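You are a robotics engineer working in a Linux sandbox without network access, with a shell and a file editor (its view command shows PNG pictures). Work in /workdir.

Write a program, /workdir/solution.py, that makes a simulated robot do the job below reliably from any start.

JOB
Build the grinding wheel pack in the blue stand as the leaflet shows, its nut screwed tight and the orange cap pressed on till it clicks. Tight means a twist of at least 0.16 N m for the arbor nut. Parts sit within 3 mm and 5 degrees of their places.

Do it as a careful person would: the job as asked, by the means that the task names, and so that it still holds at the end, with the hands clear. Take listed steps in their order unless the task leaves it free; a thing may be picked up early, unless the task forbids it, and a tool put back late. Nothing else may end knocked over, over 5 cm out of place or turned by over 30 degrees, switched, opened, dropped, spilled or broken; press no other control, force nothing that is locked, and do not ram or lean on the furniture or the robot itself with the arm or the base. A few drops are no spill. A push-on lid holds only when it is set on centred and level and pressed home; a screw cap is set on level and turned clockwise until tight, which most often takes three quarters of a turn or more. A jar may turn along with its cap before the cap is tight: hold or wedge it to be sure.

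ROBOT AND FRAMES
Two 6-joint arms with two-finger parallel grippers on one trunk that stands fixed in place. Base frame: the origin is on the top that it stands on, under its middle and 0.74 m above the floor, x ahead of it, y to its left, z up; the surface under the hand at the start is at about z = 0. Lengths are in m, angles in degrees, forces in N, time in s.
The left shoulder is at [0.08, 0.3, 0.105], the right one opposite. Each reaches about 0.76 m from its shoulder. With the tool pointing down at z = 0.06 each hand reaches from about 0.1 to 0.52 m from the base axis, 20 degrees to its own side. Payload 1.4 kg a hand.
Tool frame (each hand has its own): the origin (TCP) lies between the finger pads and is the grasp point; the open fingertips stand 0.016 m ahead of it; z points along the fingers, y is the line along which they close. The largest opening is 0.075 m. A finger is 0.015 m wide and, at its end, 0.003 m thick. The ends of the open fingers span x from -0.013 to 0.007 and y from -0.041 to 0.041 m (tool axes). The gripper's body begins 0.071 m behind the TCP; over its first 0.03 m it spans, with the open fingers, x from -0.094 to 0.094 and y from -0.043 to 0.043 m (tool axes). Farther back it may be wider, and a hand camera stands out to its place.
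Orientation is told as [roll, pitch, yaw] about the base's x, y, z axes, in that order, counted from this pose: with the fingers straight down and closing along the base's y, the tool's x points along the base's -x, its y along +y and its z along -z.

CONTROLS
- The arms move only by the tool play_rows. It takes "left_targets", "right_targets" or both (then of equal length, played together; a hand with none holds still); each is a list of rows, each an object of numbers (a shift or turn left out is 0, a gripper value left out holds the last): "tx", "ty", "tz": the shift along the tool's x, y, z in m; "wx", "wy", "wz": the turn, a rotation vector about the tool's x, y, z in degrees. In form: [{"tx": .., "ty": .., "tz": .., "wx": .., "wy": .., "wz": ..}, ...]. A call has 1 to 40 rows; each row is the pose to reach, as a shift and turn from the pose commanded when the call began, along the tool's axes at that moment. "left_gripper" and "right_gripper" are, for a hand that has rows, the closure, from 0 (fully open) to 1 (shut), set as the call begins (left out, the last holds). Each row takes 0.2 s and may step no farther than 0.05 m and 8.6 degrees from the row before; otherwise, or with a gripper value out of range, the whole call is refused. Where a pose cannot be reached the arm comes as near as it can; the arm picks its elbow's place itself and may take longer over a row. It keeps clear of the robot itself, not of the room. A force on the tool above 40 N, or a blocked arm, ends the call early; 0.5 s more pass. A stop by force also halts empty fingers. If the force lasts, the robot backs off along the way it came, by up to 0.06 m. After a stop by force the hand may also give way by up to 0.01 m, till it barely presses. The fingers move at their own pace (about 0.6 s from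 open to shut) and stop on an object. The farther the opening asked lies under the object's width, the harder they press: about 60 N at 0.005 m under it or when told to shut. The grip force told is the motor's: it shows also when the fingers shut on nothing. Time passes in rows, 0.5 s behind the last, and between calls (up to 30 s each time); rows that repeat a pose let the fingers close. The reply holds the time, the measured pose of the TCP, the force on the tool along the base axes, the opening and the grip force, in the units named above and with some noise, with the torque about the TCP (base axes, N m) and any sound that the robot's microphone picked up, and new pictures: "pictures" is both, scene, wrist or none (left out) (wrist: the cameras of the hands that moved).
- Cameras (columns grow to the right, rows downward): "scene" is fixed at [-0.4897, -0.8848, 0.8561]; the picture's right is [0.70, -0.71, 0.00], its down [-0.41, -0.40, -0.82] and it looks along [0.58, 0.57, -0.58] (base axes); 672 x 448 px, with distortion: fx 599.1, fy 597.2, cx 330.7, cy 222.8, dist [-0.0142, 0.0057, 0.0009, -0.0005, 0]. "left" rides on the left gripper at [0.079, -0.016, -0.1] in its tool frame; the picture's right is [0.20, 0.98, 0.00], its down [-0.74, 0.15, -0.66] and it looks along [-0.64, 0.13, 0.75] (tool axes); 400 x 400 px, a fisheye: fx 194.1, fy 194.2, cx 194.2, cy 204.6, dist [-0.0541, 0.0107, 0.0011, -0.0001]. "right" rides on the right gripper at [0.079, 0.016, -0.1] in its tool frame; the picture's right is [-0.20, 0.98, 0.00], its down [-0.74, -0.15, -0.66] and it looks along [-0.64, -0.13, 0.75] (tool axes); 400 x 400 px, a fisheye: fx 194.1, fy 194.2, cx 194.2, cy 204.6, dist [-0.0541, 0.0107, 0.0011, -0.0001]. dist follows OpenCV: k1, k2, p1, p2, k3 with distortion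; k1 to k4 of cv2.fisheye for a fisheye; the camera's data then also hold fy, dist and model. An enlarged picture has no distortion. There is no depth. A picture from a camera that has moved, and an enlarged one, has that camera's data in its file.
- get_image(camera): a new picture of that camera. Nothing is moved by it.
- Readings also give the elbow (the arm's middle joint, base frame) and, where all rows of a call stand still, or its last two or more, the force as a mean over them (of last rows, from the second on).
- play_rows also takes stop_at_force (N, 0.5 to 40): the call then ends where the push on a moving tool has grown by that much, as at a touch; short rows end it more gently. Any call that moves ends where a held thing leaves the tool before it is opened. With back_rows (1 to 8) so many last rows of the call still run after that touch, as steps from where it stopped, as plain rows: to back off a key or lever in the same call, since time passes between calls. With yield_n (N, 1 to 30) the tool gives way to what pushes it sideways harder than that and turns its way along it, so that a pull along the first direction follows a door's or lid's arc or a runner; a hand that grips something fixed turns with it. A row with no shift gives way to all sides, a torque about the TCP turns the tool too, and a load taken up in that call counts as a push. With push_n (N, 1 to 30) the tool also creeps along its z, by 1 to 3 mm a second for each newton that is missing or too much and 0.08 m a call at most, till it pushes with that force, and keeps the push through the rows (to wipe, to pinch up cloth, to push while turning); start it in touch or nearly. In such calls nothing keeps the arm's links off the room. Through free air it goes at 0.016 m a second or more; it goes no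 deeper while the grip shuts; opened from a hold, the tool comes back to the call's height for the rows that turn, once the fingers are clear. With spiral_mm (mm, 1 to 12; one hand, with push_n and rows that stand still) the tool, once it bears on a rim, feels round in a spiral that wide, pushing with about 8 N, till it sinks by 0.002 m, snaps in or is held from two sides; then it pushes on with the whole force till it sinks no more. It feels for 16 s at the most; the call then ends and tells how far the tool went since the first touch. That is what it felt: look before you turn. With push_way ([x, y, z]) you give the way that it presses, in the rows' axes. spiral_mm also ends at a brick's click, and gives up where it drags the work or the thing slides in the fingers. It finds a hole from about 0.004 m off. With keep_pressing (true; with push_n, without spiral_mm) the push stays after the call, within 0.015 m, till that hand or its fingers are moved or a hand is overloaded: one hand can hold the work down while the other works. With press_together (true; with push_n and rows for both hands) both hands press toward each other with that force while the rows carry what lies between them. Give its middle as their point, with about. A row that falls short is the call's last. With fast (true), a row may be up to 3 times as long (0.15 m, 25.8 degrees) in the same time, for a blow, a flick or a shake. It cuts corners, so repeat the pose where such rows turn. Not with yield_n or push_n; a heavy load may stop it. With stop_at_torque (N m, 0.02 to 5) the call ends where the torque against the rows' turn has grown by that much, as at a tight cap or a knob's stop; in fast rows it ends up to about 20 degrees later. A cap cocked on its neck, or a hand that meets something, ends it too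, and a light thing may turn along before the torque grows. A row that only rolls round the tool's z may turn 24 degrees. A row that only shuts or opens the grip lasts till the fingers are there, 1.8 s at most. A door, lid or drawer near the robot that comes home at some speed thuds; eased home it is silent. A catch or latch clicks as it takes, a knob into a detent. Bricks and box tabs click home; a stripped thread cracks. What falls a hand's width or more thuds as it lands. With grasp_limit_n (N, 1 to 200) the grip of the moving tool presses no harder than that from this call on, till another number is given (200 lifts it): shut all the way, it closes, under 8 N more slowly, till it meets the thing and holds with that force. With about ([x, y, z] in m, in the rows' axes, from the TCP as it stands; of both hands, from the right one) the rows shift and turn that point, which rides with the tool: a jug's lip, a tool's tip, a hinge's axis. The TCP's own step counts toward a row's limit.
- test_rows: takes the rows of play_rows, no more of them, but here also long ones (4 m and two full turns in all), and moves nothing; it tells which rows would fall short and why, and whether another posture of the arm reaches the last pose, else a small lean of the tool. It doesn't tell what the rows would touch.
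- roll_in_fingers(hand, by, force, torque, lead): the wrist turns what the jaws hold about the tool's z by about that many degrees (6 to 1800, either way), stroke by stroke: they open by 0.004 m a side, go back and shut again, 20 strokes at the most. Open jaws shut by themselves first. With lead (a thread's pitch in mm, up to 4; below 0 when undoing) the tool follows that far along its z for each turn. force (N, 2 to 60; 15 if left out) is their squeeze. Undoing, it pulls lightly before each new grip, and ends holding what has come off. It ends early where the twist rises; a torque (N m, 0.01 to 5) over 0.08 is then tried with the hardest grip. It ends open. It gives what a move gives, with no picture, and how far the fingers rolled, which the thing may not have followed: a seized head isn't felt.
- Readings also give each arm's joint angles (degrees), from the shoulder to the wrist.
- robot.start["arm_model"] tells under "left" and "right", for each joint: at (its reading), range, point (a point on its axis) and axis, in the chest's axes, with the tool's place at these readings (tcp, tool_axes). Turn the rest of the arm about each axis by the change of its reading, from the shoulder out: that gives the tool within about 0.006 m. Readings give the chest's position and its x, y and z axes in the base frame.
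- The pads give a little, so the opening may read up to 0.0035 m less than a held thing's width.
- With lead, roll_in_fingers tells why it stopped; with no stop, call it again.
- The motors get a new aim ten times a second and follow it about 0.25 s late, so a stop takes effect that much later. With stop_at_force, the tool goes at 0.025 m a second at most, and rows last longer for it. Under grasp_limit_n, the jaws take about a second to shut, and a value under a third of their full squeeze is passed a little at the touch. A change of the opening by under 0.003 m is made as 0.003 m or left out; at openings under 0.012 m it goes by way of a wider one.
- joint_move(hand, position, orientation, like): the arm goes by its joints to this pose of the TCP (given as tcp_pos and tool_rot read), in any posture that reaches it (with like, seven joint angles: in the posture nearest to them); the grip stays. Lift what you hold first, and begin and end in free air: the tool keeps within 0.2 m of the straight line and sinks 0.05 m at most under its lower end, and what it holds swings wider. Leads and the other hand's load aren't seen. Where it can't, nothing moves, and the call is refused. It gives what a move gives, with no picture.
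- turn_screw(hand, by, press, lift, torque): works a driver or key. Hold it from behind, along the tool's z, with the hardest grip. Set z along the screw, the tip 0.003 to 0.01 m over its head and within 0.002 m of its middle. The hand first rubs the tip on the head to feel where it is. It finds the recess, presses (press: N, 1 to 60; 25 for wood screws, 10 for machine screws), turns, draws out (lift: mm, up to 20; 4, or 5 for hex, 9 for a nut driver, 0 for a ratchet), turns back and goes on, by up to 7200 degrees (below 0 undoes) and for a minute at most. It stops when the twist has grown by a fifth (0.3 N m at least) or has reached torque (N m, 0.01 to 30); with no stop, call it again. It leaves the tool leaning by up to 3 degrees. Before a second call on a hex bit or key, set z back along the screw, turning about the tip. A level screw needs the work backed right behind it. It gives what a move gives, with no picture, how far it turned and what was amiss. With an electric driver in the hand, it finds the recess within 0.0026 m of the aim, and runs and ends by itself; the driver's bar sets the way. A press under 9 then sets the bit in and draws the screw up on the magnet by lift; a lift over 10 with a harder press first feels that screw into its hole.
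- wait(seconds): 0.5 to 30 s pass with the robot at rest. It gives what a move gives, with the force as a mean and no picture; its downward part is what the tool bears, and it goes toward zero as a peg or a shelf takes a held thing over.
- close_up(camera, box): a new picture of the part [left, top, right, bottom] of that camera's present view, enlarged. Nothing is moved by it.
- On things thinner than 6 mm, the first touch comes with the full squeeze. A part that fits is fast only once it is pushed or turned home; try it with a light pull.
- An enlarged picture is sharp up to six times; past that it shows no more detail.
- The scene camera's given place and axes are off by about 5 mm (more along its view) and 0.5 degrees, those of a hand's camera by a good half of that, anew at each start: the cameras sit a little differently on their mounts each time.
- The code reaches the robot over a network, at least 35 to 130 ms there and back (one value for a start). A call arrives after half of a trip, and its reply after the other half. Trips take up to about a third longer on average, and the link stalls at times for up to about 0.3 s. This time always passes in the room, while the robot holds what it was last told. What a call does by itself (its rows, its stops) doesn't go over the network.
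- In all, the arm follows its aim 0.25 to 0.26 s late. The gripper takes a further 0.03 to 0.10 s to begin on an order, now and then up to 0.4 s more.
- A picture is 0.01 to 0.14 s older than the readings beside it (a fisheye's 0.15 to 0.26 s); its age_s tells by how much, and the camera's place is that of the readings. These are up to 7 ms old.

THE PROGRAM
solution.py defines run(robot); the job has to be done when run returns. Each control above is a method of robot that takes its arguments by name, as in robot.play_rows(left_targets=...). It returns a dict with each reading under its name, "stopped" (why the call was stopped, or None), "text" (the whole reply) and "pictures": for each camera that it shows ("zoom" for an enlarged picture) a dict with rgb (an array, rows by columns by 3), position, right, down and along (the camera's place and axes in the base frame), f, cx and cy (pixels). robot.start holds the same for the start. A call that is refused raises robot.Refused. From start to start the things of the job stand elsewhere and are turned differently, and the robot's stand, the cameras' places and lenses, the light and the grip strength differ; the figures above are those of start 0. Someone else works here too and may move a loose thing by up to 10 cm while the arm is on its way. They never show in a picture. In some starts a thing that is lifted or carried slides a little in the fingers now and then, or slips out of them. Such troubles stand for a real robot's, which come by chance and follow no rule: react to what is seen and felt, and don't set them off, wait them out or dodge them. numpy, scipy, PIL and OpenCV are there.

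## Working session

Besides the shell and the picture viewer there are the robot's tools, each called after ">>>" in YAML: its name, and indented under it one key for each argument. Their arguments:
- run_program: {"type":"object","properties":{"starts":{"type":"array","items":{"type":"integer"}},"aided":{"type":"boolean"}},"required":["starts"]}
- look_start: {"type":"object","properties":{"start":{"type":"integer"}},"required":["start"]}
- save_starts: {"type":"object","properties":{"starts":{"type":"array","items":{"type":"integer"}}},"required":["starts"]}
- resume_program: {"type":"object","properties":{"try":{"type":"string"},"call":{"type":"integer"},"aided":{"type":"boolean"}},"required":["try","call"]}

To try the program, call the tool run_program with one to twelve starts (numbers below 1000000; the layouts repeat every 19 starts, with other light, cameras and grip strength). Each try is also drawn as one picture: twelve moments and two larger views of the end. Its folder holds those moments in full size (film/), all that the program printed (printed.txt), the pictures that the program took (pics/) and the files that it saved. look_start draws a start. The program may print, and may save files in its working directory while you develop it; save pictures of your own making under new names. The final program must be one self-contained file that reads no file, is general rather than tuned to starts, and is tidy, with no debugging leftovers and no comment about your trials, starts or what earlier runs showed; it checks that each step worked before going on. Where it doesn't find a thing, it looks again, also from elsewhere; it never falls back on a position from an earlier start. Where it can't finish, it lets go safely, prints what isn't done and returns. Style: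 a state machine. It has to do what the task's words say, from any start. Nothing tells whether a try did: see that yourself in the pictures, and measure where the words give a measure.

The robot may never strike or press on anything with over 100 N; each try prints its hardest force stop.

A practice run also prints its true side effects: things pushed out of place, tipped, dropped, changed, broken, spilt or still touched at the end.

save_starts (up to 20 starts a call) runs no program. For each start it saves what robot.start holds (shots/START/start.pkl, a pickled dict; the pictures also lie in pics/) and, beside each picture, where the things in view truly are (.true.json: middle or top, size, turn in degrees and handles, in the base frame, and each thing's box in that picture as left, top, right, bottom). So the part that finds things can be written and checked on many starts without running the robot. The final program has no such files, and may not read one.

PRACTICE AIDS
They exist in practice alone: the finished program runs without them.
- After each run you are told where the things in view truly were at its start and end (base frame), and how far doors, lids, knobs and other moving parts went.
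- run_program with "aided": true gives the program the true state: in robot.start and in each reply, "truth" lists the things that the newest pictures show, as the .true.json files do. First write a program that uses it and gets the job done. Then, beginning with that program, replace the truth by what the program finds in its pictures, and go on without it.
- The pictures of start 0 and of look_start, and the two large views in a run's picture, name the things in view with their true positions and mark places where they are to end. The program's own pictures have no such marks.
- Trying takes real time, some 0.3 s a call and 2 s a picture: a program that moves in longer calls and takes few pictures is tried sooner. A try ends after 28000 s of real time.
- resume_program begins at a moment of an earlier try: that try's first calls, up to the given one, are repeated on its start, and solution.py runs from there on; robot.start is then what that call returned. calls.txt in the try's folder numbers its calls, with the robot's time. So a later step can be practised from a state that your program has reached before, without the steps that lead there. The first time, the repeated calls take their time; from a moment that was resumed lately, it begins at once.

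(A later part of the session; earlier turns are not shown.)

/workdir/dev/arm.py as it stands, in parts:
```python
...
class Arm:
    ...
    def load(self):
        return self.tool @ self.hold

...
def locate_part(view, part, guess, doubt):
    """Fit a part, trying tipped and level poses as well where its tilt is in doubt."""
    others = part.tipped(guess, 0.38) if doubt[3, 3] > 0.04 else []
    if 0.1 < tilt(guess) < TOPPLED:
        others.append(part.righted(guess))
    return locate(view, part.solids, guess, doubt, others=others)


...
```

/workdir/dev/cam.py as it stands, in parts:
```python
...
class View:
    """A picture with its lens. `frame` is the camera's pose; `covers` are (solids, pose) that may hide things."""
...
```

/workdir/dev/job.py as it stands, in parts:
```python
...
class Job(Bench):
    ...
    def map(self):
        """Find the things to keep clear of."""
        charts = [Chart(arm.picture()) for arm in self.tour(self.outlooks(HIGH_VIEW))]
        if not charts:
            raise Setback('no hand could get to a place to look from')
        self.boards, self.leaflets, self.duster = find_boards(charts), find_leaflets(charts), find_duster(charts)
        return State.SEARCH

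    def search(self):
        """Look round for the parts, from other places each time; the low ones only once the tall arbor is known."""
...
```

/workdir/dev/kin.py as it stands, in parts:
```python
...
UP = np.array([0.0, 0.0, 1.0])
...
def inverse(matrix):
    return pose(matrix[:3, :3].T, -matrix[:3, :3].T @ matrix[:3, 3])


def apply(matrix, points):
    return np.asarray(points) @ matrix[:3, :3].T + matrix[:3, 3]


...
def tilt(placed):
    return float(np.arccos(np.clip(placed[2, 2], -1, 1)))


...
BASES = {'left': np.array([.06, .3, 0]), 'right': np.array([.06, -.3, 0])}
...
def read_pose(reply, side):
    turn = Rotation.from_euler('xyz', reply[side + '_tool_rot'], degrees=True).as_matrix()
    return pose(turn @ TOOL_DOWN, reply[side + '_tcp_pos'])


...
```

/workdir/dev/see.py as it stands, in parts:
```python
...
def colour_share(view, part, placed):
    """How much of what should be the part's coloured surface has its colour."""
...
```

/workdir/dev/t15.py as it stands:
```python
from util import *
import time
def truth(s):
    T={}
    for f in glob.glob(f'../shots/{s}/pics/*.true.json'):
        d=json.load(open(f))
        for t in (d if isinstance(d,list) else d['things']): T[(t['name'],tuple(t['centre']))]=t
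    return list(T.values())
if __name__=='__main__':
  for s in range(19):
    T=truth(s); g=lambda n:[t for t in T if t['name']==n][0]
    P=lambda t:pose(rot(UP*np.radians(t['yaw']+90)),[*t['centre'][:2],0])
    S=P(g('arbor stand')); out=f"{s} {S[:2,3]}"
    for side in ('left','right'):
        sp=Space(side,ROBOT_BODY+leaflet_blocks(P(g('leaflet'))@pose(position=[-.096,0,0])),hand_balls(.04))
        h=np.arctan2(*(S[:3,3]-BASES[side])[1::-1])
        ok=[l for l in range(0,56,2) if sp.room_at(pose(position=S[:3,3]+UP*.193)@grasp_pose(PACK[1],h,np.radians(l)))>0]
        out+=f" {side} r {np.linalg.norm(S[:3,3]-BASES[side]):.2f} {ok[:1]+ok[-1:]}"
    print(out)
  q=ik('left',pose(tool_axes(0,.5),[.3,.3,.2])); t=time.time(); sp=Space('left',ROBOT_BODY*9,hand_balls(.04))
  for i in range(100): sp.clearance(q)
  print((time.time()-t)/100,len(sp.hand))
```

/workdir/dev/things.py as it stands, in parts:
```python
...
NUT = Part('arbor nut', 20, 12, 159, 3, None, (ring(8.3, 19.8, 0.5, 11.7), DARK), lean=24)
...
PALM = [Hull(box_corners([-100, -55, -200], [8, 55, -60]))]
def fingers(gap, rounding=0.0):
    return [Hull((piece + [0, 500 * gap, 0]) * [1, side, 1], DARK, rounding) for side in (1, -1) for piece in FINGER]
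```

```bash
cd /workdir; grep -v "move \|grip" runs/058_start123/log.txt | awk '/== search/{f=1} f' | cut -c1-190 | head -120; cat fits.py
```

```text
[55 855s] == search arbor nut
[59 883s]   fit#56 arbor nut m 0.20 at [268.6  17.   12.6] tilt 11.5 moved [-7.4  3.   6.6  2.9 11.1 -0.8] | vs truth [ 3.7 -4.3  8.5] tilt 13
[59 883s]   fit#57 arbor nut m 0.54 at [294.7  -5.5   1.5] tilt 60.6 moved [ 18.7 -19.5  -4.5  60.4  -4.    2. ] | vs truth [ 28.4 -31.7  -5.6] tilt 13
[59 883s]     colour arbor nut 0.87
[59 883s]     colour arbor nut 0.36
[60 883s]   fit#58 orange cap m 0.82 at [ 401.  -203.6    2.9] tilt 29.2 moved [  9.  -29.6  -1.1  -3.5  29.   -3.5] | vs truth [ 2.7 -1.3 -3.6] tilt 29
[60 883s]     colour orange cap 0.96
[60 883s]   note orange cap [ 401.  -203.6    2.9]
[64 896s]   fit#59 arbor nut m 0.37 at [257.5  18.7   8.6] tilt 30.3 moved [ 1.5  0.7  2.6  1.9 30.2 -0.3] | vs truth [-5.5 -2.5  3.7] tilt 13
[64 896s]   fit#60 arbor nut m 0.36 at [254.9  20.5  21.3] tilt 49.4 moved [-1.1  2.5 15.3 42.  25.9  0.3] | vs truth [-8.7 -4.4 15.3] tilt 13
[64 896s]     colour arbor nut 0.99
[64 896s]     colour arbor nut 0.99
[68 909s]   fit#61 arbor nut m 0.53 at [268.   23.8   7.1] tilt 11.7 moved [ 4.   9.8  1.1 11.7 -0.4  2.3] | vs truth [2.  1.6 3. ] tilt 13
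[68 909s]   fit#62 arbor nut m 0.67 at [234.1  15.1  27.4] tilt 51.4 moved [-29.9   1.1  21.4  51.4   0.3  -5. ] | vs truth [-32.1 -10.5  21.1] tilt 13
[68 909s]     colour arbor nut 0.99
[68 909s]     colour arbor nut 0.23
[68 909s]   note arbor nut [268.   23.8   7.1]
[68 909s] == pick arbor nut
[68 909s]   grasp left turn -10 lean 42 lift 0.0 0.0
[72 919s]   fit#63 arbor nut m 0.37 at [268.9  23.6   4.7] tilt 24.1 moved [ 1.  -0.2 -2.4 11.3 -6.7 -0.9] | vs truth [2.2 0.3 0.2] tilt 13
[72 919s] !! SETBACK the arbor nut is not where it was expected
[72 919s] == recover arbor nut
[73 922s] == pick arbor nut
[73 922s] == search arbor nut
[77 933s]   fit#64 arbor nut m 0.39 at [258.3  18.9   7.7] tilt 30.0 moved [ 2.3  0.9  1.7  1.6 30.  -0.3] | vs truth [-4.7 -2.3  2.9] tilt 13
[77 933s]   fit#65 arbor nut m 0.37 at [253.1  21.5  22.6] tilt 56.2 moved [-2.9  3.5 16.6 46.  32.4  1.7] | vs truth [-9.9 -3.5 15.9] tilt 13
[77 933s]     colour arbor nut 0.99
[77 933s]     colour arbor nut 0.96
[81 947s]   fit#66 arbor nut m 0.25 at [274.1  19.6  -2.2] tilt 41.3 moved [-5.9  9.6 -8.2 14.2 38.8 -2.2] | vs truth [11.8 -2.9 -7.7] tilt 13
[81 947s]   fit#67 arbor nut m 0.58 at [292.6  -8.6  -2.1] tilt 60.8 moved [ 12.6 -18.6  -8.1  60.8  -3.2   1.1] | vs truth [ 26.3 -34.9  -9.2] tilt 13
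[81 947s]     colour arbor nut 0.91
[81 947s]     colour arbor nut 0.38
[84 952s]   fit#68 arbor nut m 0.55 at [267.5  21.3   8.1] tilt 13.2 moved [ 7.5 -0.7  2.1 13.2 -0.5  0.1] | vs truth [ 1.5 -1.   4. ] tilt 13
[84 952s]   fit#69 arbor nut m 0.52 at [267.3  21.4   8.4] tilt 13.5 moved [ 7.3 -0.6  2.4 13.5 -0.7  0. ] | vs truth [ 1.2 -1.   4.2] tilt 13
[84 952s]     colour arbor nut 0.99
[84 952s]     colour arbor nut 0.99
[84 952s]   note arbor nut [267.5  21.3   8.1]
[84 952s] == pick arbor nut
[84 952s]   grasp left turn -20 lean 42 lift 0.0 0.0
[88 961s]   fit#70 arbor nut m 0.44 at [269.4  19.    5.1] tilt 9.8 moved [ 1.9 -2.4 -3.  -3.4 -0.2 -0.1] | vs truth [ 3.3 -3.1  1. ] tilt 13
[88 961s]     colour arbor nut 0.99
[88 961s]   note arbor nut [269.4  19.    5.1]
[88 961s]   grasp left turn -20 lean 42 lift 0.0 0.0
[92 966s]   fit#71 arbor nut m 0.33 at [264.1  12.9  13.7] tilt 12.4 moved [-5.3 -6.1  8.6  2.7  0.  -3.4] | vs truth [-2.1 -9.4  9.5] tilt 13
[92 966s] !! SETBACK the arbor nut is not where it was expected
[92 966s] == recover arbor nut
[93 968s] == pick arbor nut
[93 968s] == search arbor nut
[97 980s]   fit#72 arbor nut m 0.38 at [261.8  22.2   0.4] tilt 26.6 moved [ 5.8  4.2 -5.6  9.6 24.8  7.1] | vs truth [-1.6  0.4 -4.2] tilt 13
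[97 980s]   fit#73 arbor nut m 0.35 at [253.9  20.8  22.7] tilt 53.6 moved [-2.1  2.8 16.7 43.3 31.6  2.4] | vs truth [-9.2 -4.1 16.3] tilt 13
[97 980s]     colour arbor nut 0.99
[97 980s]     colour arbor nut 0.98
[101 994s]   fit#74 arbor nut m 0.56 at [268.6  25.5  10.4] tilt 17.8 moved [-7.4 11.5  4.4 17.7 -2.2  0.6] | vs truth [2.4 2.7 6.1] tilt 13
[101 994s]   fit#75 arbor nut m 0.65 at [295.9  -8.1  -2.2] tilt 60.7 moved [ 19.9 -22.1  -8.2  60.6  -4.    2.3] | vs truth [ 29.6 -34.3  -9.2] tilt 13
[101 994s]     colour arbor nut 0.99
[101 994s]     colour arbor nut 0.32
[101 994s]   note arbor nut [268.6  25.5  10.4]
[101 994s] == pick arbor nut
[101 994s]   grasp right turn -10 lean -24 lift 0.0 0.0
[106 1014s]   fit#76 arbor nut m 0.23 at [276.1  13.5   6.2] tilt 14.7 moved [  7.5 -12.   -4.1  -6.6  11.8   0.4] | vs truth [11.1 -8.6  2.1] tilt 13
[106 1014s] !! SETBACK the arbor nut is not where it was expected
[106 1014s] == recover arbor nut
[106 1014s] == pick arbor nut
[106 1014s] == search arbor nut
[109 1018s]   fit#77 arbor nut m 0.39 at [262.1  22.5  -0.3] tilt 27.2 moved [ 6.1  4.5 -6.3 12.6 24.1  5.9] | vs truth [-1.4  0.4 -5. ] tilt 13
[109 1018s]   fit#78 arbor nut m 0.35 at [253.5  20.4  21.9] tilt 53.0 moved [-2.5  2.4 15.9 40.7 34.   3.7] | vs truth [-9.3 -4.1 15.5] tilt 13
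[109 1018s]     colour arbor nut 0.99
[109 1018s]     colour arbor nut 0.97
[113 1031s]   fit#79 arbor nut m 0.54 at [268.   25.8  11.2] tilt 17.7 moved [-12.   11.8   5.2  17.6  -2.2   0.4] | vs truth [1.8 3.  6.9] tilt 13
[113 1031s]   fit#80 arbor nut m 0.63 at [294.3  -8.6  -2.5] tilt 59.8 moved [ 14.3 -22.6  -8.5  59.7  -3.3   1.3] | vs truth [ 28.1 -34.8  -9.5] tilt 13
[113 1031s]     colour arbor nut 0.99
[113 1031s]     colour arbor nut 0.36
[113 1031s]   note arbor nut [268.   25.8  11.2]
[113 1031s] == pick arbor nut
[113 1031s]   grasp right turn -10 lean -18 lift 0.0 0.0
[118 1053s]   fit#81 arbor nut m 0.39 at [269.6  20.3  10.1] tilt 29.3 moved [  1.6  -5.5  -1.1   6.9 -13.3  -7.3] | vs truth [ 1.9 -3.   5.4] tilt 13
[118 1053s]     colour arbor nut 0.97
[118 1053s]   note arbor nut [269.6  20.3  10.1]
[118 1053s]   grasp right turn 20 lean -18 lift 0.0 0.0
[122 1061s]   fit#82 arbor nut m 0.43 at [270.   22.4   4.2] tilt 12.7 moved [  0.4   2.   -6.  -10.8  16.4   1.4] | vs truth [3.9 0.  0. ] tilt 13
[122 1061s]     colour arbor nut 0.98
[122 1061s]   note arbor nut [270.   22.4   4.2]
[126 1067s]   fit#83 arbor nut m 0.22 at [268.   16.2  23.8] tilt 14.3 moved [ 0.  -0.3 -1.2  1.  -4.3 -0.8] | vs truth [ 2.4 -0.2 -1.3] tilt 13
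[127 1067s]   fit#84 arbor nut m 0.40 at [268.1  14.5  24.7] tilt 16.3 moved [ 0.2 -2.  -0.3  3.6 -2.6 -0.5] | vs truth [ 2.8 -2.2 -0.5] tilt 13
[127 1067s]     colour arbor nut 0.78
[127 1067s] == align arbor nut
[127 1067s] == pass_on arbor nut
[129 1071s]   fit#85 arbor nut m 0.63 at [160.3   1.3  27.1] tilt 3.7 moved [-0.9 -0.9  2.7 -1.6  3.1  0.1] | vs truth [ 0.7 -2.7  4.1] tilt 3
[129 1071s]     colour arbor nut 0.99
[131 1077s]   note arbor nut [160.    2.3   0. ]
[132 1078s] == pick arbor nut
[132 1078s]   grasp right turn 0 lean 24 lift 0.0 0.0
[135 1082s]   fit#86 arbor nut m 0.74 at [161.6   4.3   1.4] tilt 0.8 moved [ 1.6  2.   1.4  0.7 -0.3 -0.1] | vs truth [ 1.6 -0.8  1.4] tilt 0
[135 1082s]     colour arbor nut 0.99
[135 1082s]   note arbor nut [161.6   4.3   1.4]
[135 1082s]   grasp right turn 0 lean 24 lift 0.0 0.0
[139 1086s]   fit#87 arbor nut m 0.68 at [161.6   4.6   1. ] tilt 1.2 moved [-0.1  0.3 -0.4  0.5  0.5  0. ] | vs truth [ 1.6 -0.5  1. ] tilt 0
[139 1086s]     colour arbor nut 0.99
[139 1086s]   note arbor nut [161.6   4.6   1. ]
[143 1092s]   fit#88 arbor nut m 0.80 at [160.2  -1.4  23.5] tilt 0.9 moved [ 0.1 -0.   0.6 -0.3  0.   0. ] | vs truth [ 2.3 -1.4  1.5] tilt 2
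[143 1092s]     colour arbor nut 0.99
[143 1092s] == align arbor nut
[146 1097s]   fit#89 arbor nut m 0.74 at [284.3 -78.9 189.4] tilt 0.5 moved [ 0.2 -0.  -0.1 -0.  -0.   0. ] | vs truth [ 3.4 -2.8 -0.6] tilt 1
[146 1097s]     colour arbor nut 1.00
[147 1097s]   fit#90 stand m 0.74 at [285.  -77.8  -1. ] tilt 0.5 moved [-0.2 -0.1 -1.   0.3  0.4 -0. ] 
[147 1097s] == finish arbor nut
[147 1097s] == pass_on arbor nut
[149 1102s]   fit#91 arbor nut m 0.80 at [160.6   2.5  23.9] tilt 0.2 moved [ 0.2  0.  -0.   0.  -0.  -0.4] | vs truth [ 1.7 -0.5  1.9] tilt 1
[149 1102s]     colour arbor nut 1.00
[151 1107s]   note arbor nut [160.    2.2   0. ]
import sys,pickle,cv2,numpy as np,glob
d=sorted(glob.glob(f'/workdir/runs/{sys.argv[1]}'))[-1]; I,F=pickle.load(open(d+'/fits.pkl','rb'))
idx=[]
for a in sys.argv[2:]:
    if '-' in a: x,y=a.split('-'); idx+=range(int(x),min(int(y)+1,len(I)))
    else: idx.append(int(a))
n=len(idx); cols=min(n,4) if n<=12 else 6 if n<=30 else 8; s=400 if n<=12 else 300 if n<=30 else 230
W=np.zeros((s*((n+cols-1)//cols),s*cols,3),'uint8')
for k,i in enumerate(idx): W[k//cols*s:k//cols*s+s,k%cols*s:k%cols*s+s]=cv2.resize(cv2.imdecode(I[i],1),(s,s),interpolation=cv2.INTER_AREA)
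cv2.imwrite('/tmp/a.png',W); print(d,len(I))
```

```bash
cd /workdir; python fits.py 058_start123 56 59 61 63 66 68 70 71 76 81 82 83; cat dev/shapes.py
```

```text
/workdir/runs/058_start123 92


# ---------------------------------------------------------------- solids, and fitting them to a picture

class Turned:
    """A solid of revolution about z, from its section: (radius, height) in mm, anticlockwise."""

    def __init__(self, section, tint=(0, 0, 0), lift=0.0):
        self.tint = np.array(tint, float)
        self.corner = np.array(section, float) / 1000 + [0.0, lift]
        self.step = np.roll(self.corner, -1, 0) - self.corner
        self.length = np.linalg.norm(self.step, axis=1)
        self.normal = self.step[:, ::-1] * [1, -1] / self.length[:, None]

    def hit(self, eye, rays):
        """How far along each ray from the eye the solid begins."""
        nr, nz = self.normal.T
        rest = (self.normal * self.corner).sum(1) - nz * eye[2]
        rise = rays[:, 2:] * nz
        a = nr ** 2 * (rays[:, :2] ** 2).sum(1, keepdims=True) - rise ** 2 + 1e-18
        b = nr ** 2 * (rays[:, :2] @ eye[:2])[:, None] + rest * rise
        c = nr ** 2 * (eye[:2] @ eye[:2]) - rest ** 2
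        root = np.sqrt(np.maximum(b * b - a * c, 0))
        far = np.stack([(-b - root) / a, (-b + root) / a])
        r = np.hypot(eye[0] + far * rays[:, :1], eye[1] + far * rays[:, 1:2]) - self.corner[:, 0]
        z = eye[2] + far * rays[:, 2:] - self.corner[:, 1]
        along = (r * self.step[:, 0] + z * self.step[:, 1]) / self.length ** 2
        real = (np.abs(r * nr + z * nz) < 1e-6) & (along >= 0) & (along <= 1) & (far > 0)
        return np.where(real, far, np.inf).min((0, 2))

    def edges(self, eye, spacing):
        """Points on the rims and flanks that may show, with their tangents."""
        bearing, distance = np.arctan2(eye[1], eye[0]), np.hypot(*eye[:2]) + 1e-9
        for k, (radius, height) in enumerate(self.corner):
            if radius > 0:
                out = compass(max(12, int(2 * np.pi * radius / spacing)))
                sight = np.stack([out @ eye - radius, np.full(len(out), eye[2] - height)], 1)
                out = out[(sight @ self.normal[k - 1] > 0) | (sight @ self.normal[k] > 0)]
                yield out * radius + UP * height, np.cross(UP, out)
            nr, nz = self.normal[k]
            cosine = (nr * radius + nz * (height - eye[2])) / (nr * distance) if abs(nr) > 0.1 else 2
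            count = int(self.length[k] / spacing)
            if abs(cosine) < 1 and 2 * radius + self.step[k, 0] > 0 and count:
                section = self.corner[k] + self.step[k] * (np.arange(count)[:, None] + 0.5) / count
                for sign in (1, -1):
                    plane = np.array([level(bearing + sign * np.arccos(cosine)), UP])
                    yield section @ plane, np.tile(unit(self.step[k] @ plane), (count, 1))


class Hull:
    """A convex solid: all that lies within `rounding` of the hull of its corners (mm)."""

    def __init__(self, corners, tint=(0, 0, 0), rounding=0.0):
        self.tint, self.rounding = np.array(tint, float), rounding / 1000
        self.corners = np.array(corners, float) / 1000
        hull = ConvexHull(self.corners)
        self.planes = hull.equations
        self.seams = [(a, b, self.corners[np.intersect1d(hull.simplices[a], hull.simplices[b])])
                      for a, others in enumerate(hull.neighbors) for b in others
                      if a < b and not np.allclose(self.planes[a], self.planes[b])]

    def hit(self, eye, rays):
        slope = rays @ self.planes[:, :3].T + 1e-12
        far = (0.7 * self.rounding - self.planes @ [*eye, 1.0]) / slope
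        enters, leaves = np.where(slope < 0, far, 0).max(1), np.where(slope > 0, far, np.inf).min(1)
        return np.where(enters < leaves, enters, np.inf)

    def edges(self, eye, spacing):
        faces_eye = self.planes @ [*eye, 1.0] > self.rounding
        for a, b, (start, end) in self.seams:
            if faces_eye[a] != faces_eye[b]:
                out = unit(np.cross(eye - start, end - start))
                out *= np.sign(out @ (start - self.corners.mean(0)))
                count = max(1, int(np.linalg.norm(end - start) / spacing))
                spots = (np.arange(count)[:, None] + 0.5) / count
                yield start + spots * (end - start) + out * self.rounding, np.tile(unit(end - start), (count, 1))


def box_corners(low, high):
    return np.array(list(itertools.product(*zip(low, high))), float)


def depths(solids, placed, rays):
    """For each solid, placed in the camera's frame, how far along each ray it begins."""
    eye = inverse(placed)[:3, 3]
    return np.array([solid.hit(eye, rays @ placed[:3, :3]) for solid in solids])


def nearest_solid(solids, placed, rays):
    """The index of the solid that each ray meets first, or -1."""
    far = depths(solids, placed, rays)
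    return np.where(np.isfinite(far.min(0)), far.argmin(0), -1)


def contour(view, solids, placed, pixel_spacing=4.0):
    """The edge points that show: model points, pixels, normals, the change of tint across, and which are borders."""
    sight = view.rays(view.size / 2 + np.array([[0, 0], [1, 0], [0, 1]]))
    pixel = np.linalg.norm(placed[:3, 3]) * np.linalg.norm(sight[1:] - sight[0], axis=1).mean()
    pieces = [piece for solid in solids for piece in solid.edges(inverse(placed)[:3, 3], pixel_spacing * pixel)]
    points, tangents = (np.concatenate(column) for column in zip(*pieces))
    seen = apply(placed, points)
    at = view.pixels(seen)
    shows = np.all((at > 3) & (at < view.size - 4), 1)
    for cover, where in [(solids, placed), *view.covers]:
        shows[shows] = depths(cover, where, unit(seen[shows])).min(0) > np.linalg.norm(seen[shows], axis=1) - 0.0003
    points, at = points[shows], at[shows]
    way = view.pixels(apply(placed, points + 1e-4 * tangents[shows])) - at
    normal = unit(way[:, ::-1] * [-1, 1] + 1e-12)
    aside = max(1.0, 0.0012 / pixel) * normal
    before, after = (nearest_solid(solids, placed, view.rays(at + side * aside)) for side in (-1, 1))
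    tints = np.array([solid.tint for solid in solids] + [np.zeros(3)])
    change = tints[before] - tints[after]
    return points, at, normal, change, change.any(1) | ((before < 0) != (after < 0))


def chroma(colours):
    return (colours - colours.mean(-1, keepdims=True)) / (colours.mean(-1, keepdims=True) + 10)


def edge_candidates(view, at, normal, tint, reach):
    """Along each normal: where the picture has edges, and how well each suits the expected change of tint."""
    offsets = np.arange(-reach, reach + 1)
    line = at[:, None] + offsets[:, None] * normal[:, None]
    colours = sum(view.sample(line + side * normal[:, None, ::-1] * [1, -1]) for side in (-1.5, 0, 1.5)) / 3
    fall = colours[:, :-2] - colours[:, 2:]
    slope = np.linalg.norm(fall, axis=2)
    tinted = tint.any(1)
    slope[tinted] = 0.1 * slope[tinted] + np.maximum((fall[tinted] * unit(tint[tinted])[:, None]).sum(2), 0)
    left, mid, right = slope[:, :-2], slope[:, 1:-1], slope[:, 2:]
    where = offsets[2:-2] + np.clip((right - left) / (2 * np.maximum(2 * mid - left - right, 1e-6)), -0.5, 0.5)
    contrast = mid / (colours[:, 2:-2].mean(2) + 20)
    hued = np.ptp(tint, axis=1) > 0
    hue = (chroma(colours[hued]) * unit(tint[hued])[:, None]).sum(2)
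    contrast[hued] = 0.3 * contrast[hued] + np.maximum(hue[:, :-4] - hue[:, 4:], 0)
    strength = ((mid > left) & (mid >= right)) * mid ** 2 / (mid ** 2 + view.grain ** 2)
    return where, strength * contrast / (contrast.max(1, keepdims=True) + 1e-9)


# A fitted pose, the inverse of its covariance, and the share of the borders that lie on edges in the picture.
Fit = collections.namedtuple('Fit', 'placed information match')


def fit_edges(view, solids, doubt, prior, widths, placed):
    """Pull the solids' edges onto the picture's, from coarse to fine. Poses are in the camera's frame."""
    firmness = np.linalg.inv(doubt)
    is_round = all(isinstance(solid, Turned) for solid in solids)
    for width in widths:
        found = contour(view, solids, placed, 3.0 if width < 3 else 5.0)
        if width > 3:
            found = [column[found[-1]] for column in found]
        points, at, normal, tint, border = found
        if border.sum() < 12:
            return Fit(placed, firmness, 0.0)
        where, strength = edge_candidates(view, at, normal, tint, int(2.5 * width + 4))
        for _ in range(4):
            seen = apply(placed, points)
            now = view.pixels(seen)
            shift = ((view.pixels(seen + 1e-5 * np.eye(3)[:, None]) - now) * normal).sum(2).T / 1e-5
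            slopes = np.hstack([shift, np.cross(seen - placed[:3, 3], shift)])
            gap = where - ((now - at) * normal).sum(1, keepdims=True)
            pull = strength * np.exp(-gap ** 2 / (2 * width ** 2))
            miss = (pull ** 2 * gap).sum(1) / ((pull ** 2).sum(1) + 1e-12)
            trust = pull.max(1) / (pull.max(1) + 0.2)
            weight = trust * np.where(border, 1.0, 0.5) / (2 * width) ** 2
            information = slopes.T @ (slopes * weight[:, None])
            pulled = slopes.T @ (weight * miss) - firmness @ difference(placed, prior)
            spin = np.concatenate([np.zeros(3), placed[:3, 2]]) * (1e4 if is_round else 0.0)
            placed = nudge(placed, np.linalg.solve(information + firmness + np.outer(spin, spin), pulled))
    return Fit(placed, information, float(pull.max(1)[border].mean()))


def slide_over(view, solids, placed, span):
    """Slide the solids' borders over the picture, up to `span` metres: the best contrast met, and the pose there."""
    _, at, normal, tint, border = contour(view, solids, placed, 9.0)
    if border.sum() < 8:
        return 0.0, placed
    at, normal, tint = at[border], normal[border], tint[border]
    stride = max(2.0, np.ptp(at, axis=0).mean() / 30)
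    count = int(min(span / np.linalg.norm(placed[:3, 3]) * view.focal[0] / stride, 20)) + 1
    shifts = stride * np.array(list(itertools.product(range(-count, count + 1), repeat=2)))
    before, after = (view.sample(shifts[:, None] + at + side * stride * normal) for side in (-1, 1))
    fall = (before - after) / ((before + after).mean(2, keepdims=True) / 2 + 20)
    hued = np.ptp(tint, axis=1) > 0
    fall[:, hued] = (chroma(before) - chroma(after))[:, hued]
    contrast = np.where(tint.any(1), (fall * unit(tint + 1e-9)).sum(2), 0.5 * np.linalg.norm(fall, axis=2))
    scores = (contrast / (np.abs(contrast) + 0.25)).mean(1)
    sight = view.rays(view.pixels(placed[:3, 3]) + shifts[scores.argmax()])
    return float(scores.max()), pose(swing(unit(placed[:3, 3]), sight)) @ placed
```

View /tmp/a.png

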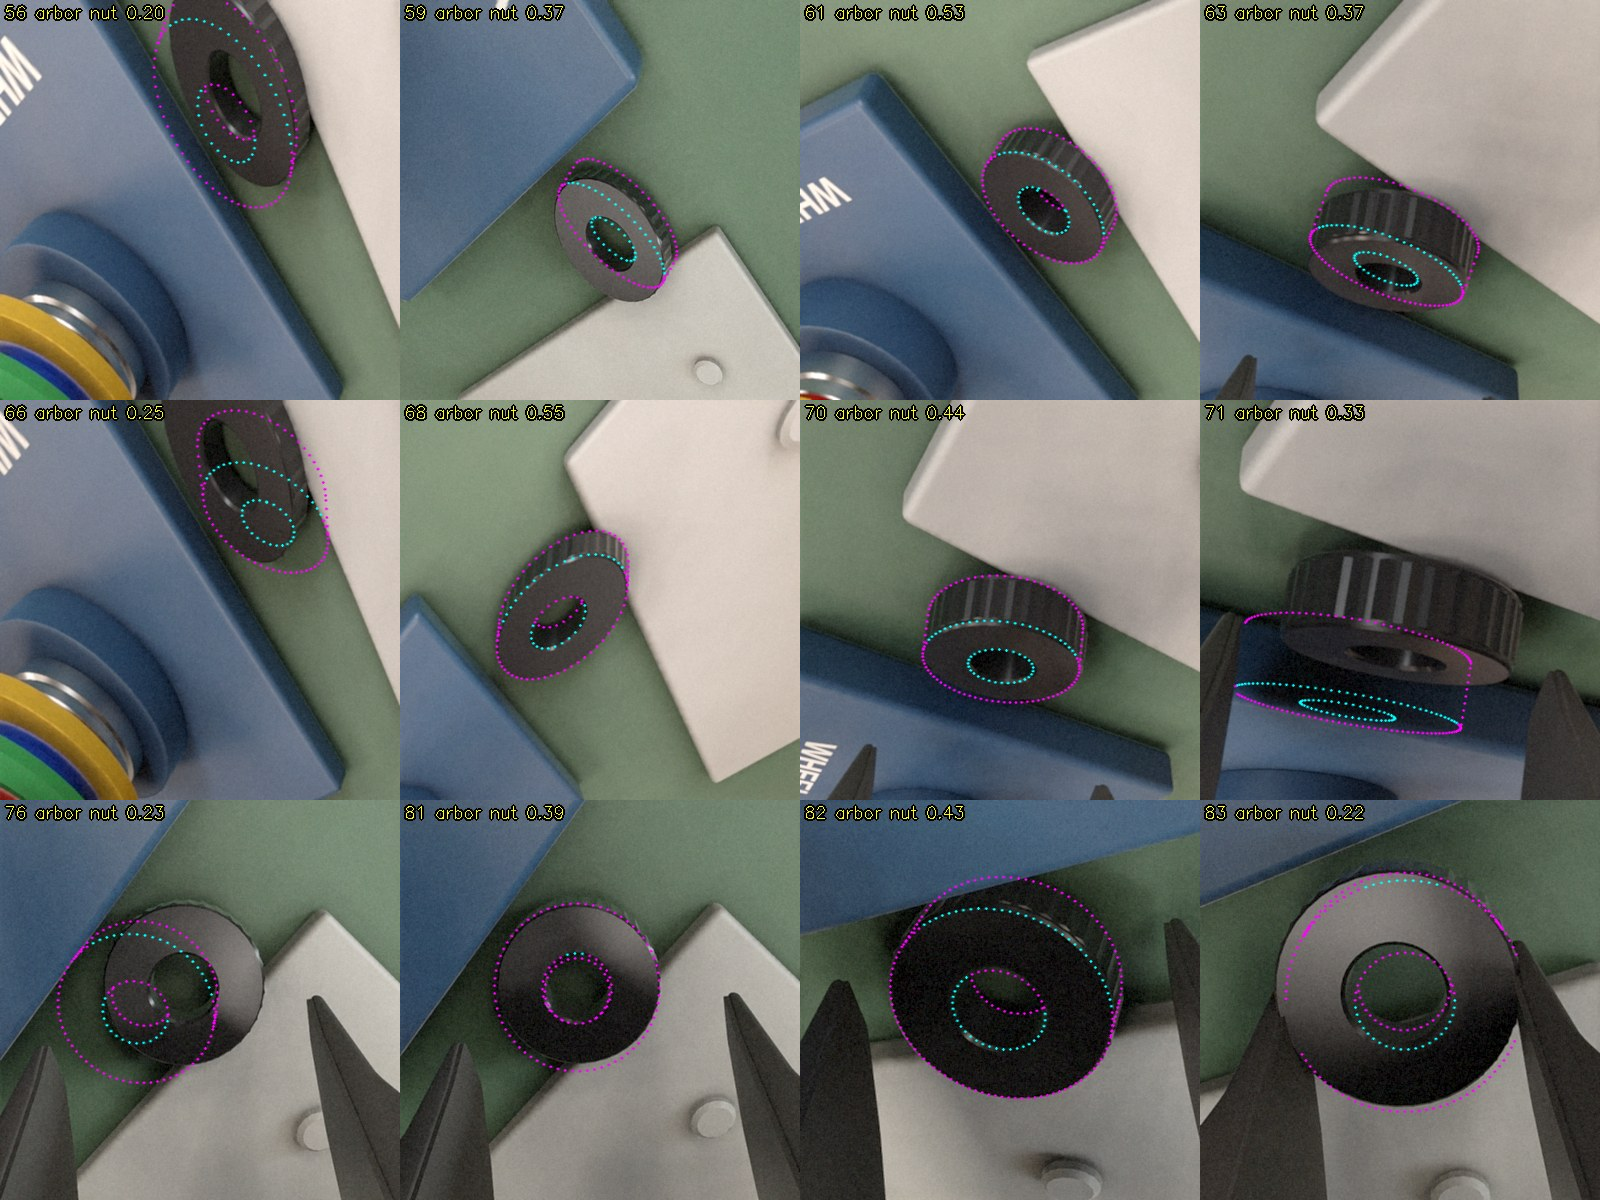

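```bash
cd /workdir/dev; cat cam.py util.py; grep -l "fits.pkl" *.py; ls -d ../runs/*/fits.pkl | wc -l; ls -d ../runs/0[45]*/fits.pkl | wc -l; nproc; df -h /workdir | tail -1
```

```text
# ---------------------------------------------------------------- pictures

class View:
    """A picture with its lens. `frame` is the camera's pose; `covers` are (solids, pose) that may hide things."""

    def __init__(self, picture):
        self.rgb = np.ascontiguousarray(picture['rgb'], np.uint8)
        self.size = np.array(self.rgb.shape[1::-1])
        self.focal = np.array([picture['f'], picture.get('fy', picture['f'])])
        self.centre = np.array([picture['cx'], picture['cy']])
        self.model, self.dist = picture.get('model'), picture.get('dist')
        left, _, right = np.linalg.svd(np.array([picture['right'], picture['down'], picture['along']]).T)
        self.told = pose(left @ right, picture['position'])
        self.frame = self.told
        self.covers = []
        self.tone = cv2.GaussianBlur(self.rgb.astype(np.float32), (0, 0), 0.9)
        self.grain = 1.0 + 1.5 * float(np.median(np.linalg.norm(self.tone[2:] - self.tone[:-2], axis=2)))

    def _bend(self, angle):
        return angle * np.polyval([*self.dist[::-1], 1.0], angle ** 2)

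    def pixels(self, points):
        """Where points, given in the camera's axes, show."""
        points = np.asarray(points, float)
        if self.model == 'fisheye':
            radius = np.linalg.norm(points[..., :2], axis=-1, keepdims=True) + 1e-12
            flat = points[..., :2] / radius * self._bend(np.arctan2(radius, points[..., 2:]))
        else:
            flat = points[..., :2] / np.maximum(points[..., 2:], 1e-3)
        return flat * self.focal + self.centre

    def rays(self, pixels):
        """Unit lines of sight, in the camera's axes."""
        seen = (np.asarray(pixels, float) - self.centre) / self.focal
        if self.model == 'fisheye':
            radius = np.linalg.norm(seen, axis=-1, keepdims=True) + 1e-12
            angle = radius.copy()
            for _ in range(6):
                angle += radius - self._bend(angle)
            return np.concatenate([seen / radius * np.sin(angle), np.cos(angle)], -1)
        return unit(np.concatenate([seen, np.ones_like(seen[..., :1])], -1))

    def sample(self, at):
        at = np.asarray(at, np.float32)
        return cv2.remap(self.tone, at[..., 0], at[..., 1], cv2.INTER_LINEAR, borderMode=cv2.BORDER_REPLICATE)

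    def zoom_box(self, points):
        """The smallest box whose enlargement shows these points (camera axes)."""
        flat = np.clip(points[:, :2] / np.maximum(points[:, 2:], 1e-3), -1.5, 1.5)
        low, high = flat.min(0), flat.max(0)
        corners = np.array([[x, y, 1.0] for x in (low[0], high[0]) for y in (low[1], high[1])])
        at = self.pixels(corners)
        low, high = np.array([at[:2, 0].max(), at[::2, 1].max()]), np.array([at[2:, 0].min(), at[1::2, 1].min()])
        middle, half = (low + high) / 2, np.maximum((high - low) / 2, 12)
        return [int(v) for v in np.clip(np.round([middle - half, middle + half]), 0, self.size).ravel()]
import sys, pickle, json, glob, os
_d=os.path.dirname(os.path.abspath(__file__))
for f in ('kin.py','cam.py','shapes.py','things.py','arm.py','room.py','see.py','kinx.py'): exec(compile(open(_d+'/'+f).read(),f,'exec'))
np.set_printoptions(precision=2, suppress=True, linewidth=200)
from PIL import Image
def load(f):
    p=json.load(open(f.replace('.png','.json'))); p['rgb']=np.asarray(Image.open(f).convert('RGB')); return View(p)
def draw(view,bodies,placed,k=2,gamma=.7,img=None,normals=False):
    if img is None: img=cv2.resize((255*(view.rgb/255)**gamma).astype('uint8'),None,fx=k,fy=k,interpolation=cv2.INTER_CUBIC)
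    _,at,n,_,o=contour(view,bodies,placed)
    for a,nn,oo in zip(at,n,o):
        p=((a+.5)*k-.5)
        cv2.circle(img,tuple(int(v*16) for v in p),12,(255,0,255) if oo else (0,255,255),-1,cv2.LINE_AA,4)
        if normals and oo: cv2.line(img,tuple(int(v) for v in p),tuple(int(v) for v in p+8*nn),(255,255,0))
    return img
def sheet(ims,cols,out='/tmp/a.png'):
    h=max(i.shape[0] for i in ims); w=max(i.shape[1] for i in ims); rows=(len(ims)+cols-1)//cols
    W=np.zeros((h*rows,w*cols,3),'uint8')
    for i,im in enumerate(ims): W[i//cols*h:i//cols*h+im.shape[0],i%cols*w:i%cols*w+im.shape[1]]=im
    Image.fromarray(W).save(out)
def views(pat):
    for d in sorted(glob.glob(_d+'/../runs/'+pat)):
        V,T=pickle.load(open(d+'/views.pkl','rb')); out=[]
        for e in V:
            v=View.__new__(View); v.__dict__.update(e['d']); v.rgb=cv2.imdecode(e['png'],1); v.tone=cv2.GaussianBlur(v.rgb.astype(np.float32),(0,0),.9)
            v.covers=[(fingers(e['gap'],1.0)+PALM,inverse(e['mount']))] if e['side']!='scene' else []; v.tag=e['tag']; v.side=e['side']; out.append(v)
        yield d.split('start')[-1],out,T
debug.py
solution_040.py
solution_041.py
t20.py
t45.py
t49.py
163
97
2
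/dev/vda        252G  9.2G   72G  12% /
```

```bash
cd /workdir/dev; cat t52.py | head -60
```

```text
from t15 import *
exec(compile(open('job.py').read(),'job.py','exec'))
L=pickle.load(open('layouts.pkl','rb'))
class R: pass
r=R(); r.start=pickle.load(open('../shots/0/start.pkl','rb'))
mean={i:np.mean([l['lying'][i][:3,3]-l['boards'][1][:3,3] for l in L if i in l['lying']],0) for i in range(11)}
def sample(seed):
    g=np.random.default_rng(seed); l=L[seed%19]; J=Job(r); J.stand,J.boards,J.leaflets=l['stand'],l['boards'],l['leaflets']
    d=J.boards[1][:3,3]+[-.034,.752,0]; J.duster=[cuboid(pose(position=d),[-.08,-.08,0],[.09,.09,.06])]
    for i in (0,4): J.note(PACK[i],l['lying'][i])
    for i,part in enumerate(PACK):
        while part not in J.lying:
            p=(J.boards[1][:3,3]+mean[i]+level(g.uniform(0,6.28))*.23*g.uniform()**.5)*[1,1,0]
            if not .095<min(np.linalg.norm(p-b) for b in BASES.values())<.55 or p[0]<.055: continue
            pl=J.resting(part,pose(position=p)); rim=np.column_stack([level(np.arange(12)*np.pi/6)*(part.radius+.002)+UP*.002,np.full(12,.001)])
            if Space('left',J.blocks(),None).distances(move_balls(pl,np.concatenate([rim,rim*[.5,.5,1,1]]))).min()<0: continue
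            if any(apart(pl,q)<part.radius+o.radius+.012 for o,q in J.lying.items()): continue
            J.note(part,pl)
    for a in J.arms: a.reading=a.command=ik(a.side,station(a,np.sign(BASES[a.side][1])*.3,.23,.25,.5))
    return J
def at(a,t): a.reading=a.command=reach(a.side,t)
def attempt(J,part):
    s=''
    for n in range(3):
        pl=J.lying[part]; barred=[]
        for g in itertools.islice(J.grasps(part,pl,J.arms),400):
            if any(g.is_like(o,.15) for o in barred): continue
            barred.append(g); a=g.arm
            try: J.space(a,open_gap(part),alone=True).route(ik(a.side,station(a,0.,.23,.25,.5)),ik(a.side,g.approach(pl))); break
            except NoWay: s+='x'
        else: return s+' FAIL grasp'
        s+=' %s T%.0f L%.0f +%.0f r%s'%(a.side[0],np.degrees(g.heading-a.bearing(pl[:3,3])),np.degrees(g.lean),g.lift*1000,g.roll)
        keep=a.reading; J.arm=a; a.part,a.hold,a.gap=part,inverse(g.tool(pl))@J.lying.pop(part),grip_width(part); a.hold=centred(part,a.hold)
        try:
            at(a,g.tool(pl,.045 if part is ARBOR else .028))
            if J.can_mount(J.space(a,alone=True),part,a.hold,0.):
                J.space(a).route(a.q,reach(a.side,a.carrying(raised(J.entry(part),.006)))); return s if n or 'x' in s else ''
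            spot,turn=J.plan_rest(part); J.space(a).route(a.q,reach(a.side,a.carrying(raised(spot,.025),turn))); J.note(part,spot); s+=' PASS'
        except Setback as e: return s+' FAIL '+str(e)
        finally: a.part=None; a.reading=a.command=keep
    return s+' FAIL loops'
if __name__=='__main__':
  for seed in eval(sys.argv[1]):
    J=sample(seed)
    for part in PACK:
        p=J.lying[part][:3,3]; t0=time.time(); s=attempt(J,part)
        if s: print(seed,part.name,p[:2],'leaflet',apply(inverse(J.leaflets[0]),p)[:2],s,'%.0fs'%(time.time()-t0),flush=True)
        J.lying.pop(part,None); J.mounted.append(part)
```

```bash
cd /workdir/dev; cat > t60.py <<'EOF'
import sys,pickle,glob,json,re,os,copy
exec(''.join(open(f).read() for f in ('kin.py','cam.py','shapes.py','things.py','arm.py','room.py','see.py')))
np.set_printoptions(precision=2,suppress=True,linewidth=200)
st=pickle.load(open('../shots/0/start.pkl','rb'))
MOUNT={s[0]:inverse(read_pose(st,s))@View(st['pictures'][s]).told for s in BASES}
def collect():
    out=[]
    for d in sorted(glob.glob('../runs/0[45]*/fits.pkl')):
        d=os.path.dirname(d)
        if int(d[8:11])<42: continue
        _,F=pickle.load(open(d+'/fits.pkl','rb')); gap={'l':.075,'r':.075}; side='l'; state=''
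        for l in open(d+'/log.txt'):
            if m:=re.search(r'== (\w+)',l): state=m[1]
            if m:=re.search(r'move (l|r) ',l):
                side=m[1]
                if state in('search','map'): gap[side]=.075
            if m:=re.search(r'grip .* gap ([\d.]+)',l): gap[side]=float(m[1])/1000
            if m:=re.search(r'fit#(\d+) arbor nut .*vs truth \[(.*)\] tilt (\d+)',l):
                f=F[int(m[1])]
                if f['doubt'][0,0]>.015**2: continue
                c=apply(f['fit'][0],UP*.006)-np.array(m[2].split(),float)/1000
                p=[p for k in (1,0,420) if os.path.exists(p:=d+'/pics/%03d_zoom.png'%(f['n']+k))]
                if p: out.append(dict(f,d=d[8:],i=int(m[1]),png=p[0],gap=gap[side],side=side,state=state,true=c,tilt=int(m[3])))
    return out
def view(e):
    j=json.load(open(e['png'][:-3]+'json')); j['rgb']=cv2.imread(e['png'])[...,::-1]; v=View(j); v.frame=e['frame']
    v.covers=[(fingers(e['gap'],1.5)+PALM,inverse(MOUNT[e['side']]))]; return v
def lit(v,k,blur=0):
    v=copy.copy(v); t=cv2.GaussianBlur(v.tone,(0,0),blur) if blur else v.tone
    v.tone=v.tone+k*np.ptp(t,axis=2,keepdims=True)
    v.grain=1.0+1.5*float(np.median(np.linalg.norm(v.tone[2:]-v.tone[:-2],axis=2))); return v
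VARS=[(0,0),(1,0),(2,0),(2,1.5),(3,1.5)]
def ev(e):
    v=view(e); r=[]
    for k,b in VARS:
        f=locate_part(lit(v,k,b),NUT,e['guess'],e['doubt'])
        r.append([f.match,colour_share(v,NUT,f.placed),*(apply(f.placed,UP*.006)-e['true'])*1000,np.degrees(tilt(f.placed))-e['tilt']])
    return r
if __name__=='__main__':
    E=collect(); print(len(E),collections.Counter(e['state'] for e in E))
    import multiprocessing as mp
    with mp.Pool(2) as P: R=np.array(P.map(ev,E))
    pickle.dump((E,R),open('/tmp/nutR.pkl','wb'))
EOF
ls ../runs/058_start123/pics | head -8; time OMP_NUM_THREADS=1 timeout 570 python t60.py
```

```text
470_left.json
470_left.png
471_right.json
471_right.png
475_left.json
475_left.png
476_zoom.json
476_zoom.png
169 Counter({'search': 83, 'pick': 53, 'align': 17, 'thread': 12, 'pass_on': 3, 'check': 1})
real	1m3.079s
user	1m52.084s
sys	0m1.153s
```

```bash
cd /workdir/dev; python - <<'EOF'
s=open('t60.py').read()
s=s.replace("""        for l in open(d+'/log.txt'):""","""        calls=[l.split() for l in open(d+'/calls.txt')]; pc=[int(c[0]) for c in calls if c[-1] in('get_image','close_up')]
        pics=sorted((p for p in glob.glob(d+'/pics/*.png') if '/000_' not in p),key=lambda p:int(os.path.basename(p).split('_')[0]))
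        if d[8:11]=='058': pc=[c-419 for c in pc if c>419] if len(pc)!=len(pics) else [c-pc[0]+1 for c in pc]
        if len(pc)!=len(pics): print('skip',d,len(pc),len(pics)); continue
        P=dict(zip(pc,pics))
        for l in open(d+'/log.txt'):""")
s=s.replace("""p=[p for k in (1,0,420) if os.path.exists(p:=d+'/pics/%03d_zoom.png'%(f['n']+k))]""","p=[P[f['n']]] if f['n'] in P else []")
open('t60.py','w').write(s)
EOF
time OMP_NUM_THREADS=1 timeout 575 python t60.py
```

```text
skip ../runs/056_start123 155 0
skip ../runs/057_start123 158 3
526 Counter({'search': 282, 'pick': 140, 'align': 33, 'check': 33, 'thread': 30, 'pass_on': 8})
real	7m39.896s
user	14m36.393s
sys	0m1.730s
```

```bash
cd /workdir/dev; cat > t61.py <<'EOF'
from t60 import *
E,R=pickle.load(open('/tmp/nutR.pkl','rb'))
near=np.array([np.linalg.norm(apply(e['guess'],UP*.006)-e['true'])<.03 for e in E]); hard=np.array([e['d'].startswith('058') for e in E]); S=np.array([e['state'] for e in E])
for nm,sel in [('search',near&~hard&(S=='search')),('pick',near&~hard&(S=='pick')),('held',near&~hard&np.isin(S,['align','thread','pass_on'])),('check',near&(S=='check')),('hard',near&hard),('false',~near)]:
    print(nm,sel.sum())
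    for k,v in enumerate(VARS):
        r=R[sel,k]
        if not len(r): continue
        if nm=='false': print('  ',v,np.percentile(r[:,0]*r[:,1],[50,90,97,100])); continue
        print('  ',v,'match',np.percentile(r[:,0],[0,5,25,50]),'xy',np.percentile(np.hypot(r[:,2],r[:,3]),[50,90,100]),'z',np.percentile(r[:,4],[0,10,50,90,100]),'tilt',np.percentile(abs(r[:,5]),[50,90,100]))
EOF
python t61.py
```

```text
search 71
   (0, 0) match [0.59 0.62 0.7  0.76] xy [10.17 15.41 17.32] z [-0.69  1.72  3.09  5.    8.8 ] tilt [ 1.02 15.4  17.35]
   (1, 0) match [0.59 0.64 0.72 0.76] xy [10.09 15.47 17.33] z [-0.84  1.55  3.    4.95  8.54] tilt [ 0.95 15.89 18.15]
   (2, 0) match [0.59 0.65 0.72 0.76] xy [10.07 15.49 17.38] z [-0.79  1.43  2.96  4.87  8.11] tilt [ 0.93 13.06 18.58]
   (2, 1.5) match [0.56 0.66 0.72 0.76] xy [10.1  15.45 17.37] z [-0.82  1.56  3.1   4.99  8.45] tilt [ 0.95 12.68 17.8 ]
   (3, 1.5) match [0.55 0.63 0.72 0.76] xy [10.07 15.37 17.4 ] z [-0.75  1.5   3.06  4.86  8.15] tilt [ 0.88 12.83 19.07]
pick 129
   (0, 0) match [0.42 0.54 0.65 0.7 ] xy [11.32 18.29 21.84] z [-5.7  -2.46  1.3   4.78  6.13] tilt [0.73 1.38 2.47]
   (1, 0) match [0.44 0.53 0.66 0.72] xy [11.32 18.31 21.75] z [-5.6  -2.44  1.33  4.83  6.12] tilt [0.73 1.43 2.47]
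   (2, 0) match [0.45 0.54 0.66 0.72] xy [11.31 18.32 21.69] z [-5.53 -2.27  1.34  4.82  6.13] tilt [0.66 1.4  2.44]
   (2, 1.5) match [0.44 0.55 0.66 0.72] xy [11.35 18.31 21.74] z [-5.54 -2.25  1.35  4.84  6.11] tilt [0.71 1.46 2.5 ]
   (3, 1.5) match [0.46 0.54 0.66 0.71] xy [11.36 18.32 21.69] z [-5.48 -2.23  1.33  4.85  6.12] tilt [0.66 1.4  2.5 ]
held 68
   (0, 0) match [0.52 0.59 0.66 0.7 ] xy [ 7.21 14.91 16.15] z [-1.02 -0.17  0.49  1.56  4.23] tilt [0.48 0.86 1.43]
   (1, 0) match [0.53 0.6  0.66 0.7 ] xy [ 7.14 14.94 16.19] z [-1.04 -0.17  0.5   1.53  4.28] tilt [0.48 0.84 1.98]
   (2, 0) match [0.53 0.6  0.65 0.69] xy [ 7.11 15.29 16.31] z [-1.14 -0.16  0.53  1.55  4.29] tilt [0.46 0.86 1.78]
   (2, 1.5) match [0.53 0.61 0.66 0.7 ] xy [ 7.13 15.18 16.24] z [-1.09 -0.17  0.5   1.54  4.28] tilt [0.48 0.85 1.93]
   (3, 1.5) match [0.54 0.61 0.66 0.7 ] xy [ 7.07 15.25 17.81] z [-1.1  -0.15  0.54  1.7   4.3 ] tilt [0.48 0.89 1.82]
check 33
   (0, 0) match [0.54 0.54 0.59 0.6 ] xy [ 6.75 14.53 15.75] z [-0.68 -0.47  0.19  0.77  1.42] tilt [0.52 0.85 1.09]
   (1, 0) match [0.54 0.55 0.58 0.59] xy [ 6.61 14.8  16.09] z [-0.62 -0.39  0.38  0.93  1.53] tilt [0.38 0.76 1.  ]
   (2, 0) match [0.52 0.53 0.55 0.57] xy [ 6.65 14.96 16.22] z [-0.61 -0.36  0.45  1.01  1.72] tilt [0.31 0.73 0.95]
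   (2, 1.5) match [0.54 0.54 0.57 0.58] xy [ 6.54 14.82 15.99] z [-0.62 -0.36  0.4   0.92  1.56] tilt [0.36 0.74 1.01]
   (3, 1.5) match [0.51 0.53 0.55 0.56] xy [ 6.59 14.87 16.14] z [-0.61 -0.29  0.46  0.95  1.63] tilt [0.33 0.72 0.99]
hard 24
   (0, 0) match [0.2  0.2  0.37 0.41] xy [ 3.52  8.52 14.04] z [-7.7  -3.24  1.49  6.66  9.52] tilt [ 1.59 16.82 28.27]
   (1, 0) match [0.23 0.27 0.46 0.57] xy [ 3.32  7.84 14.45] z [-3.38 -0.27  2.72  6.09  9.59] tilt [ 1.51  4.51 31.68]
   (2, 0) match [0.36 0.39 0.51 0.58] xy [2.82 4.35 4.5 ] z [-0.97  0.5   3.47  5.8   7.  ] tilt [1.13 4.09 9.81]
   (2, 1.5) match [0.36 0.4  0.54 0.59] xy [2.76 4.41 4.64] z [-1.02  0.38  3.66  6.11  6.99] tilt [1.65 4.36 9.76]
   (3, 1.5) match [0.37 0.41 0.54 0.6 ] xy [2.72 4.44 4.63] z [-1.01 -0.47  2.69  5.88  6.81] tilt [ 1.26  4.1  16.7 ]
false 201
   (0, 0) [0.25 0.33 0.77 0.83]
   (1, 0) [0.28 0.34 0.76 0.82]
   (2, 0) [0.27 0.34 0.76 0.81]
   (2, 1.5) [0.27 0.34 0.75 0.81]
   (3, 1.5) [0.27 0.35 0.75 0.81]
```

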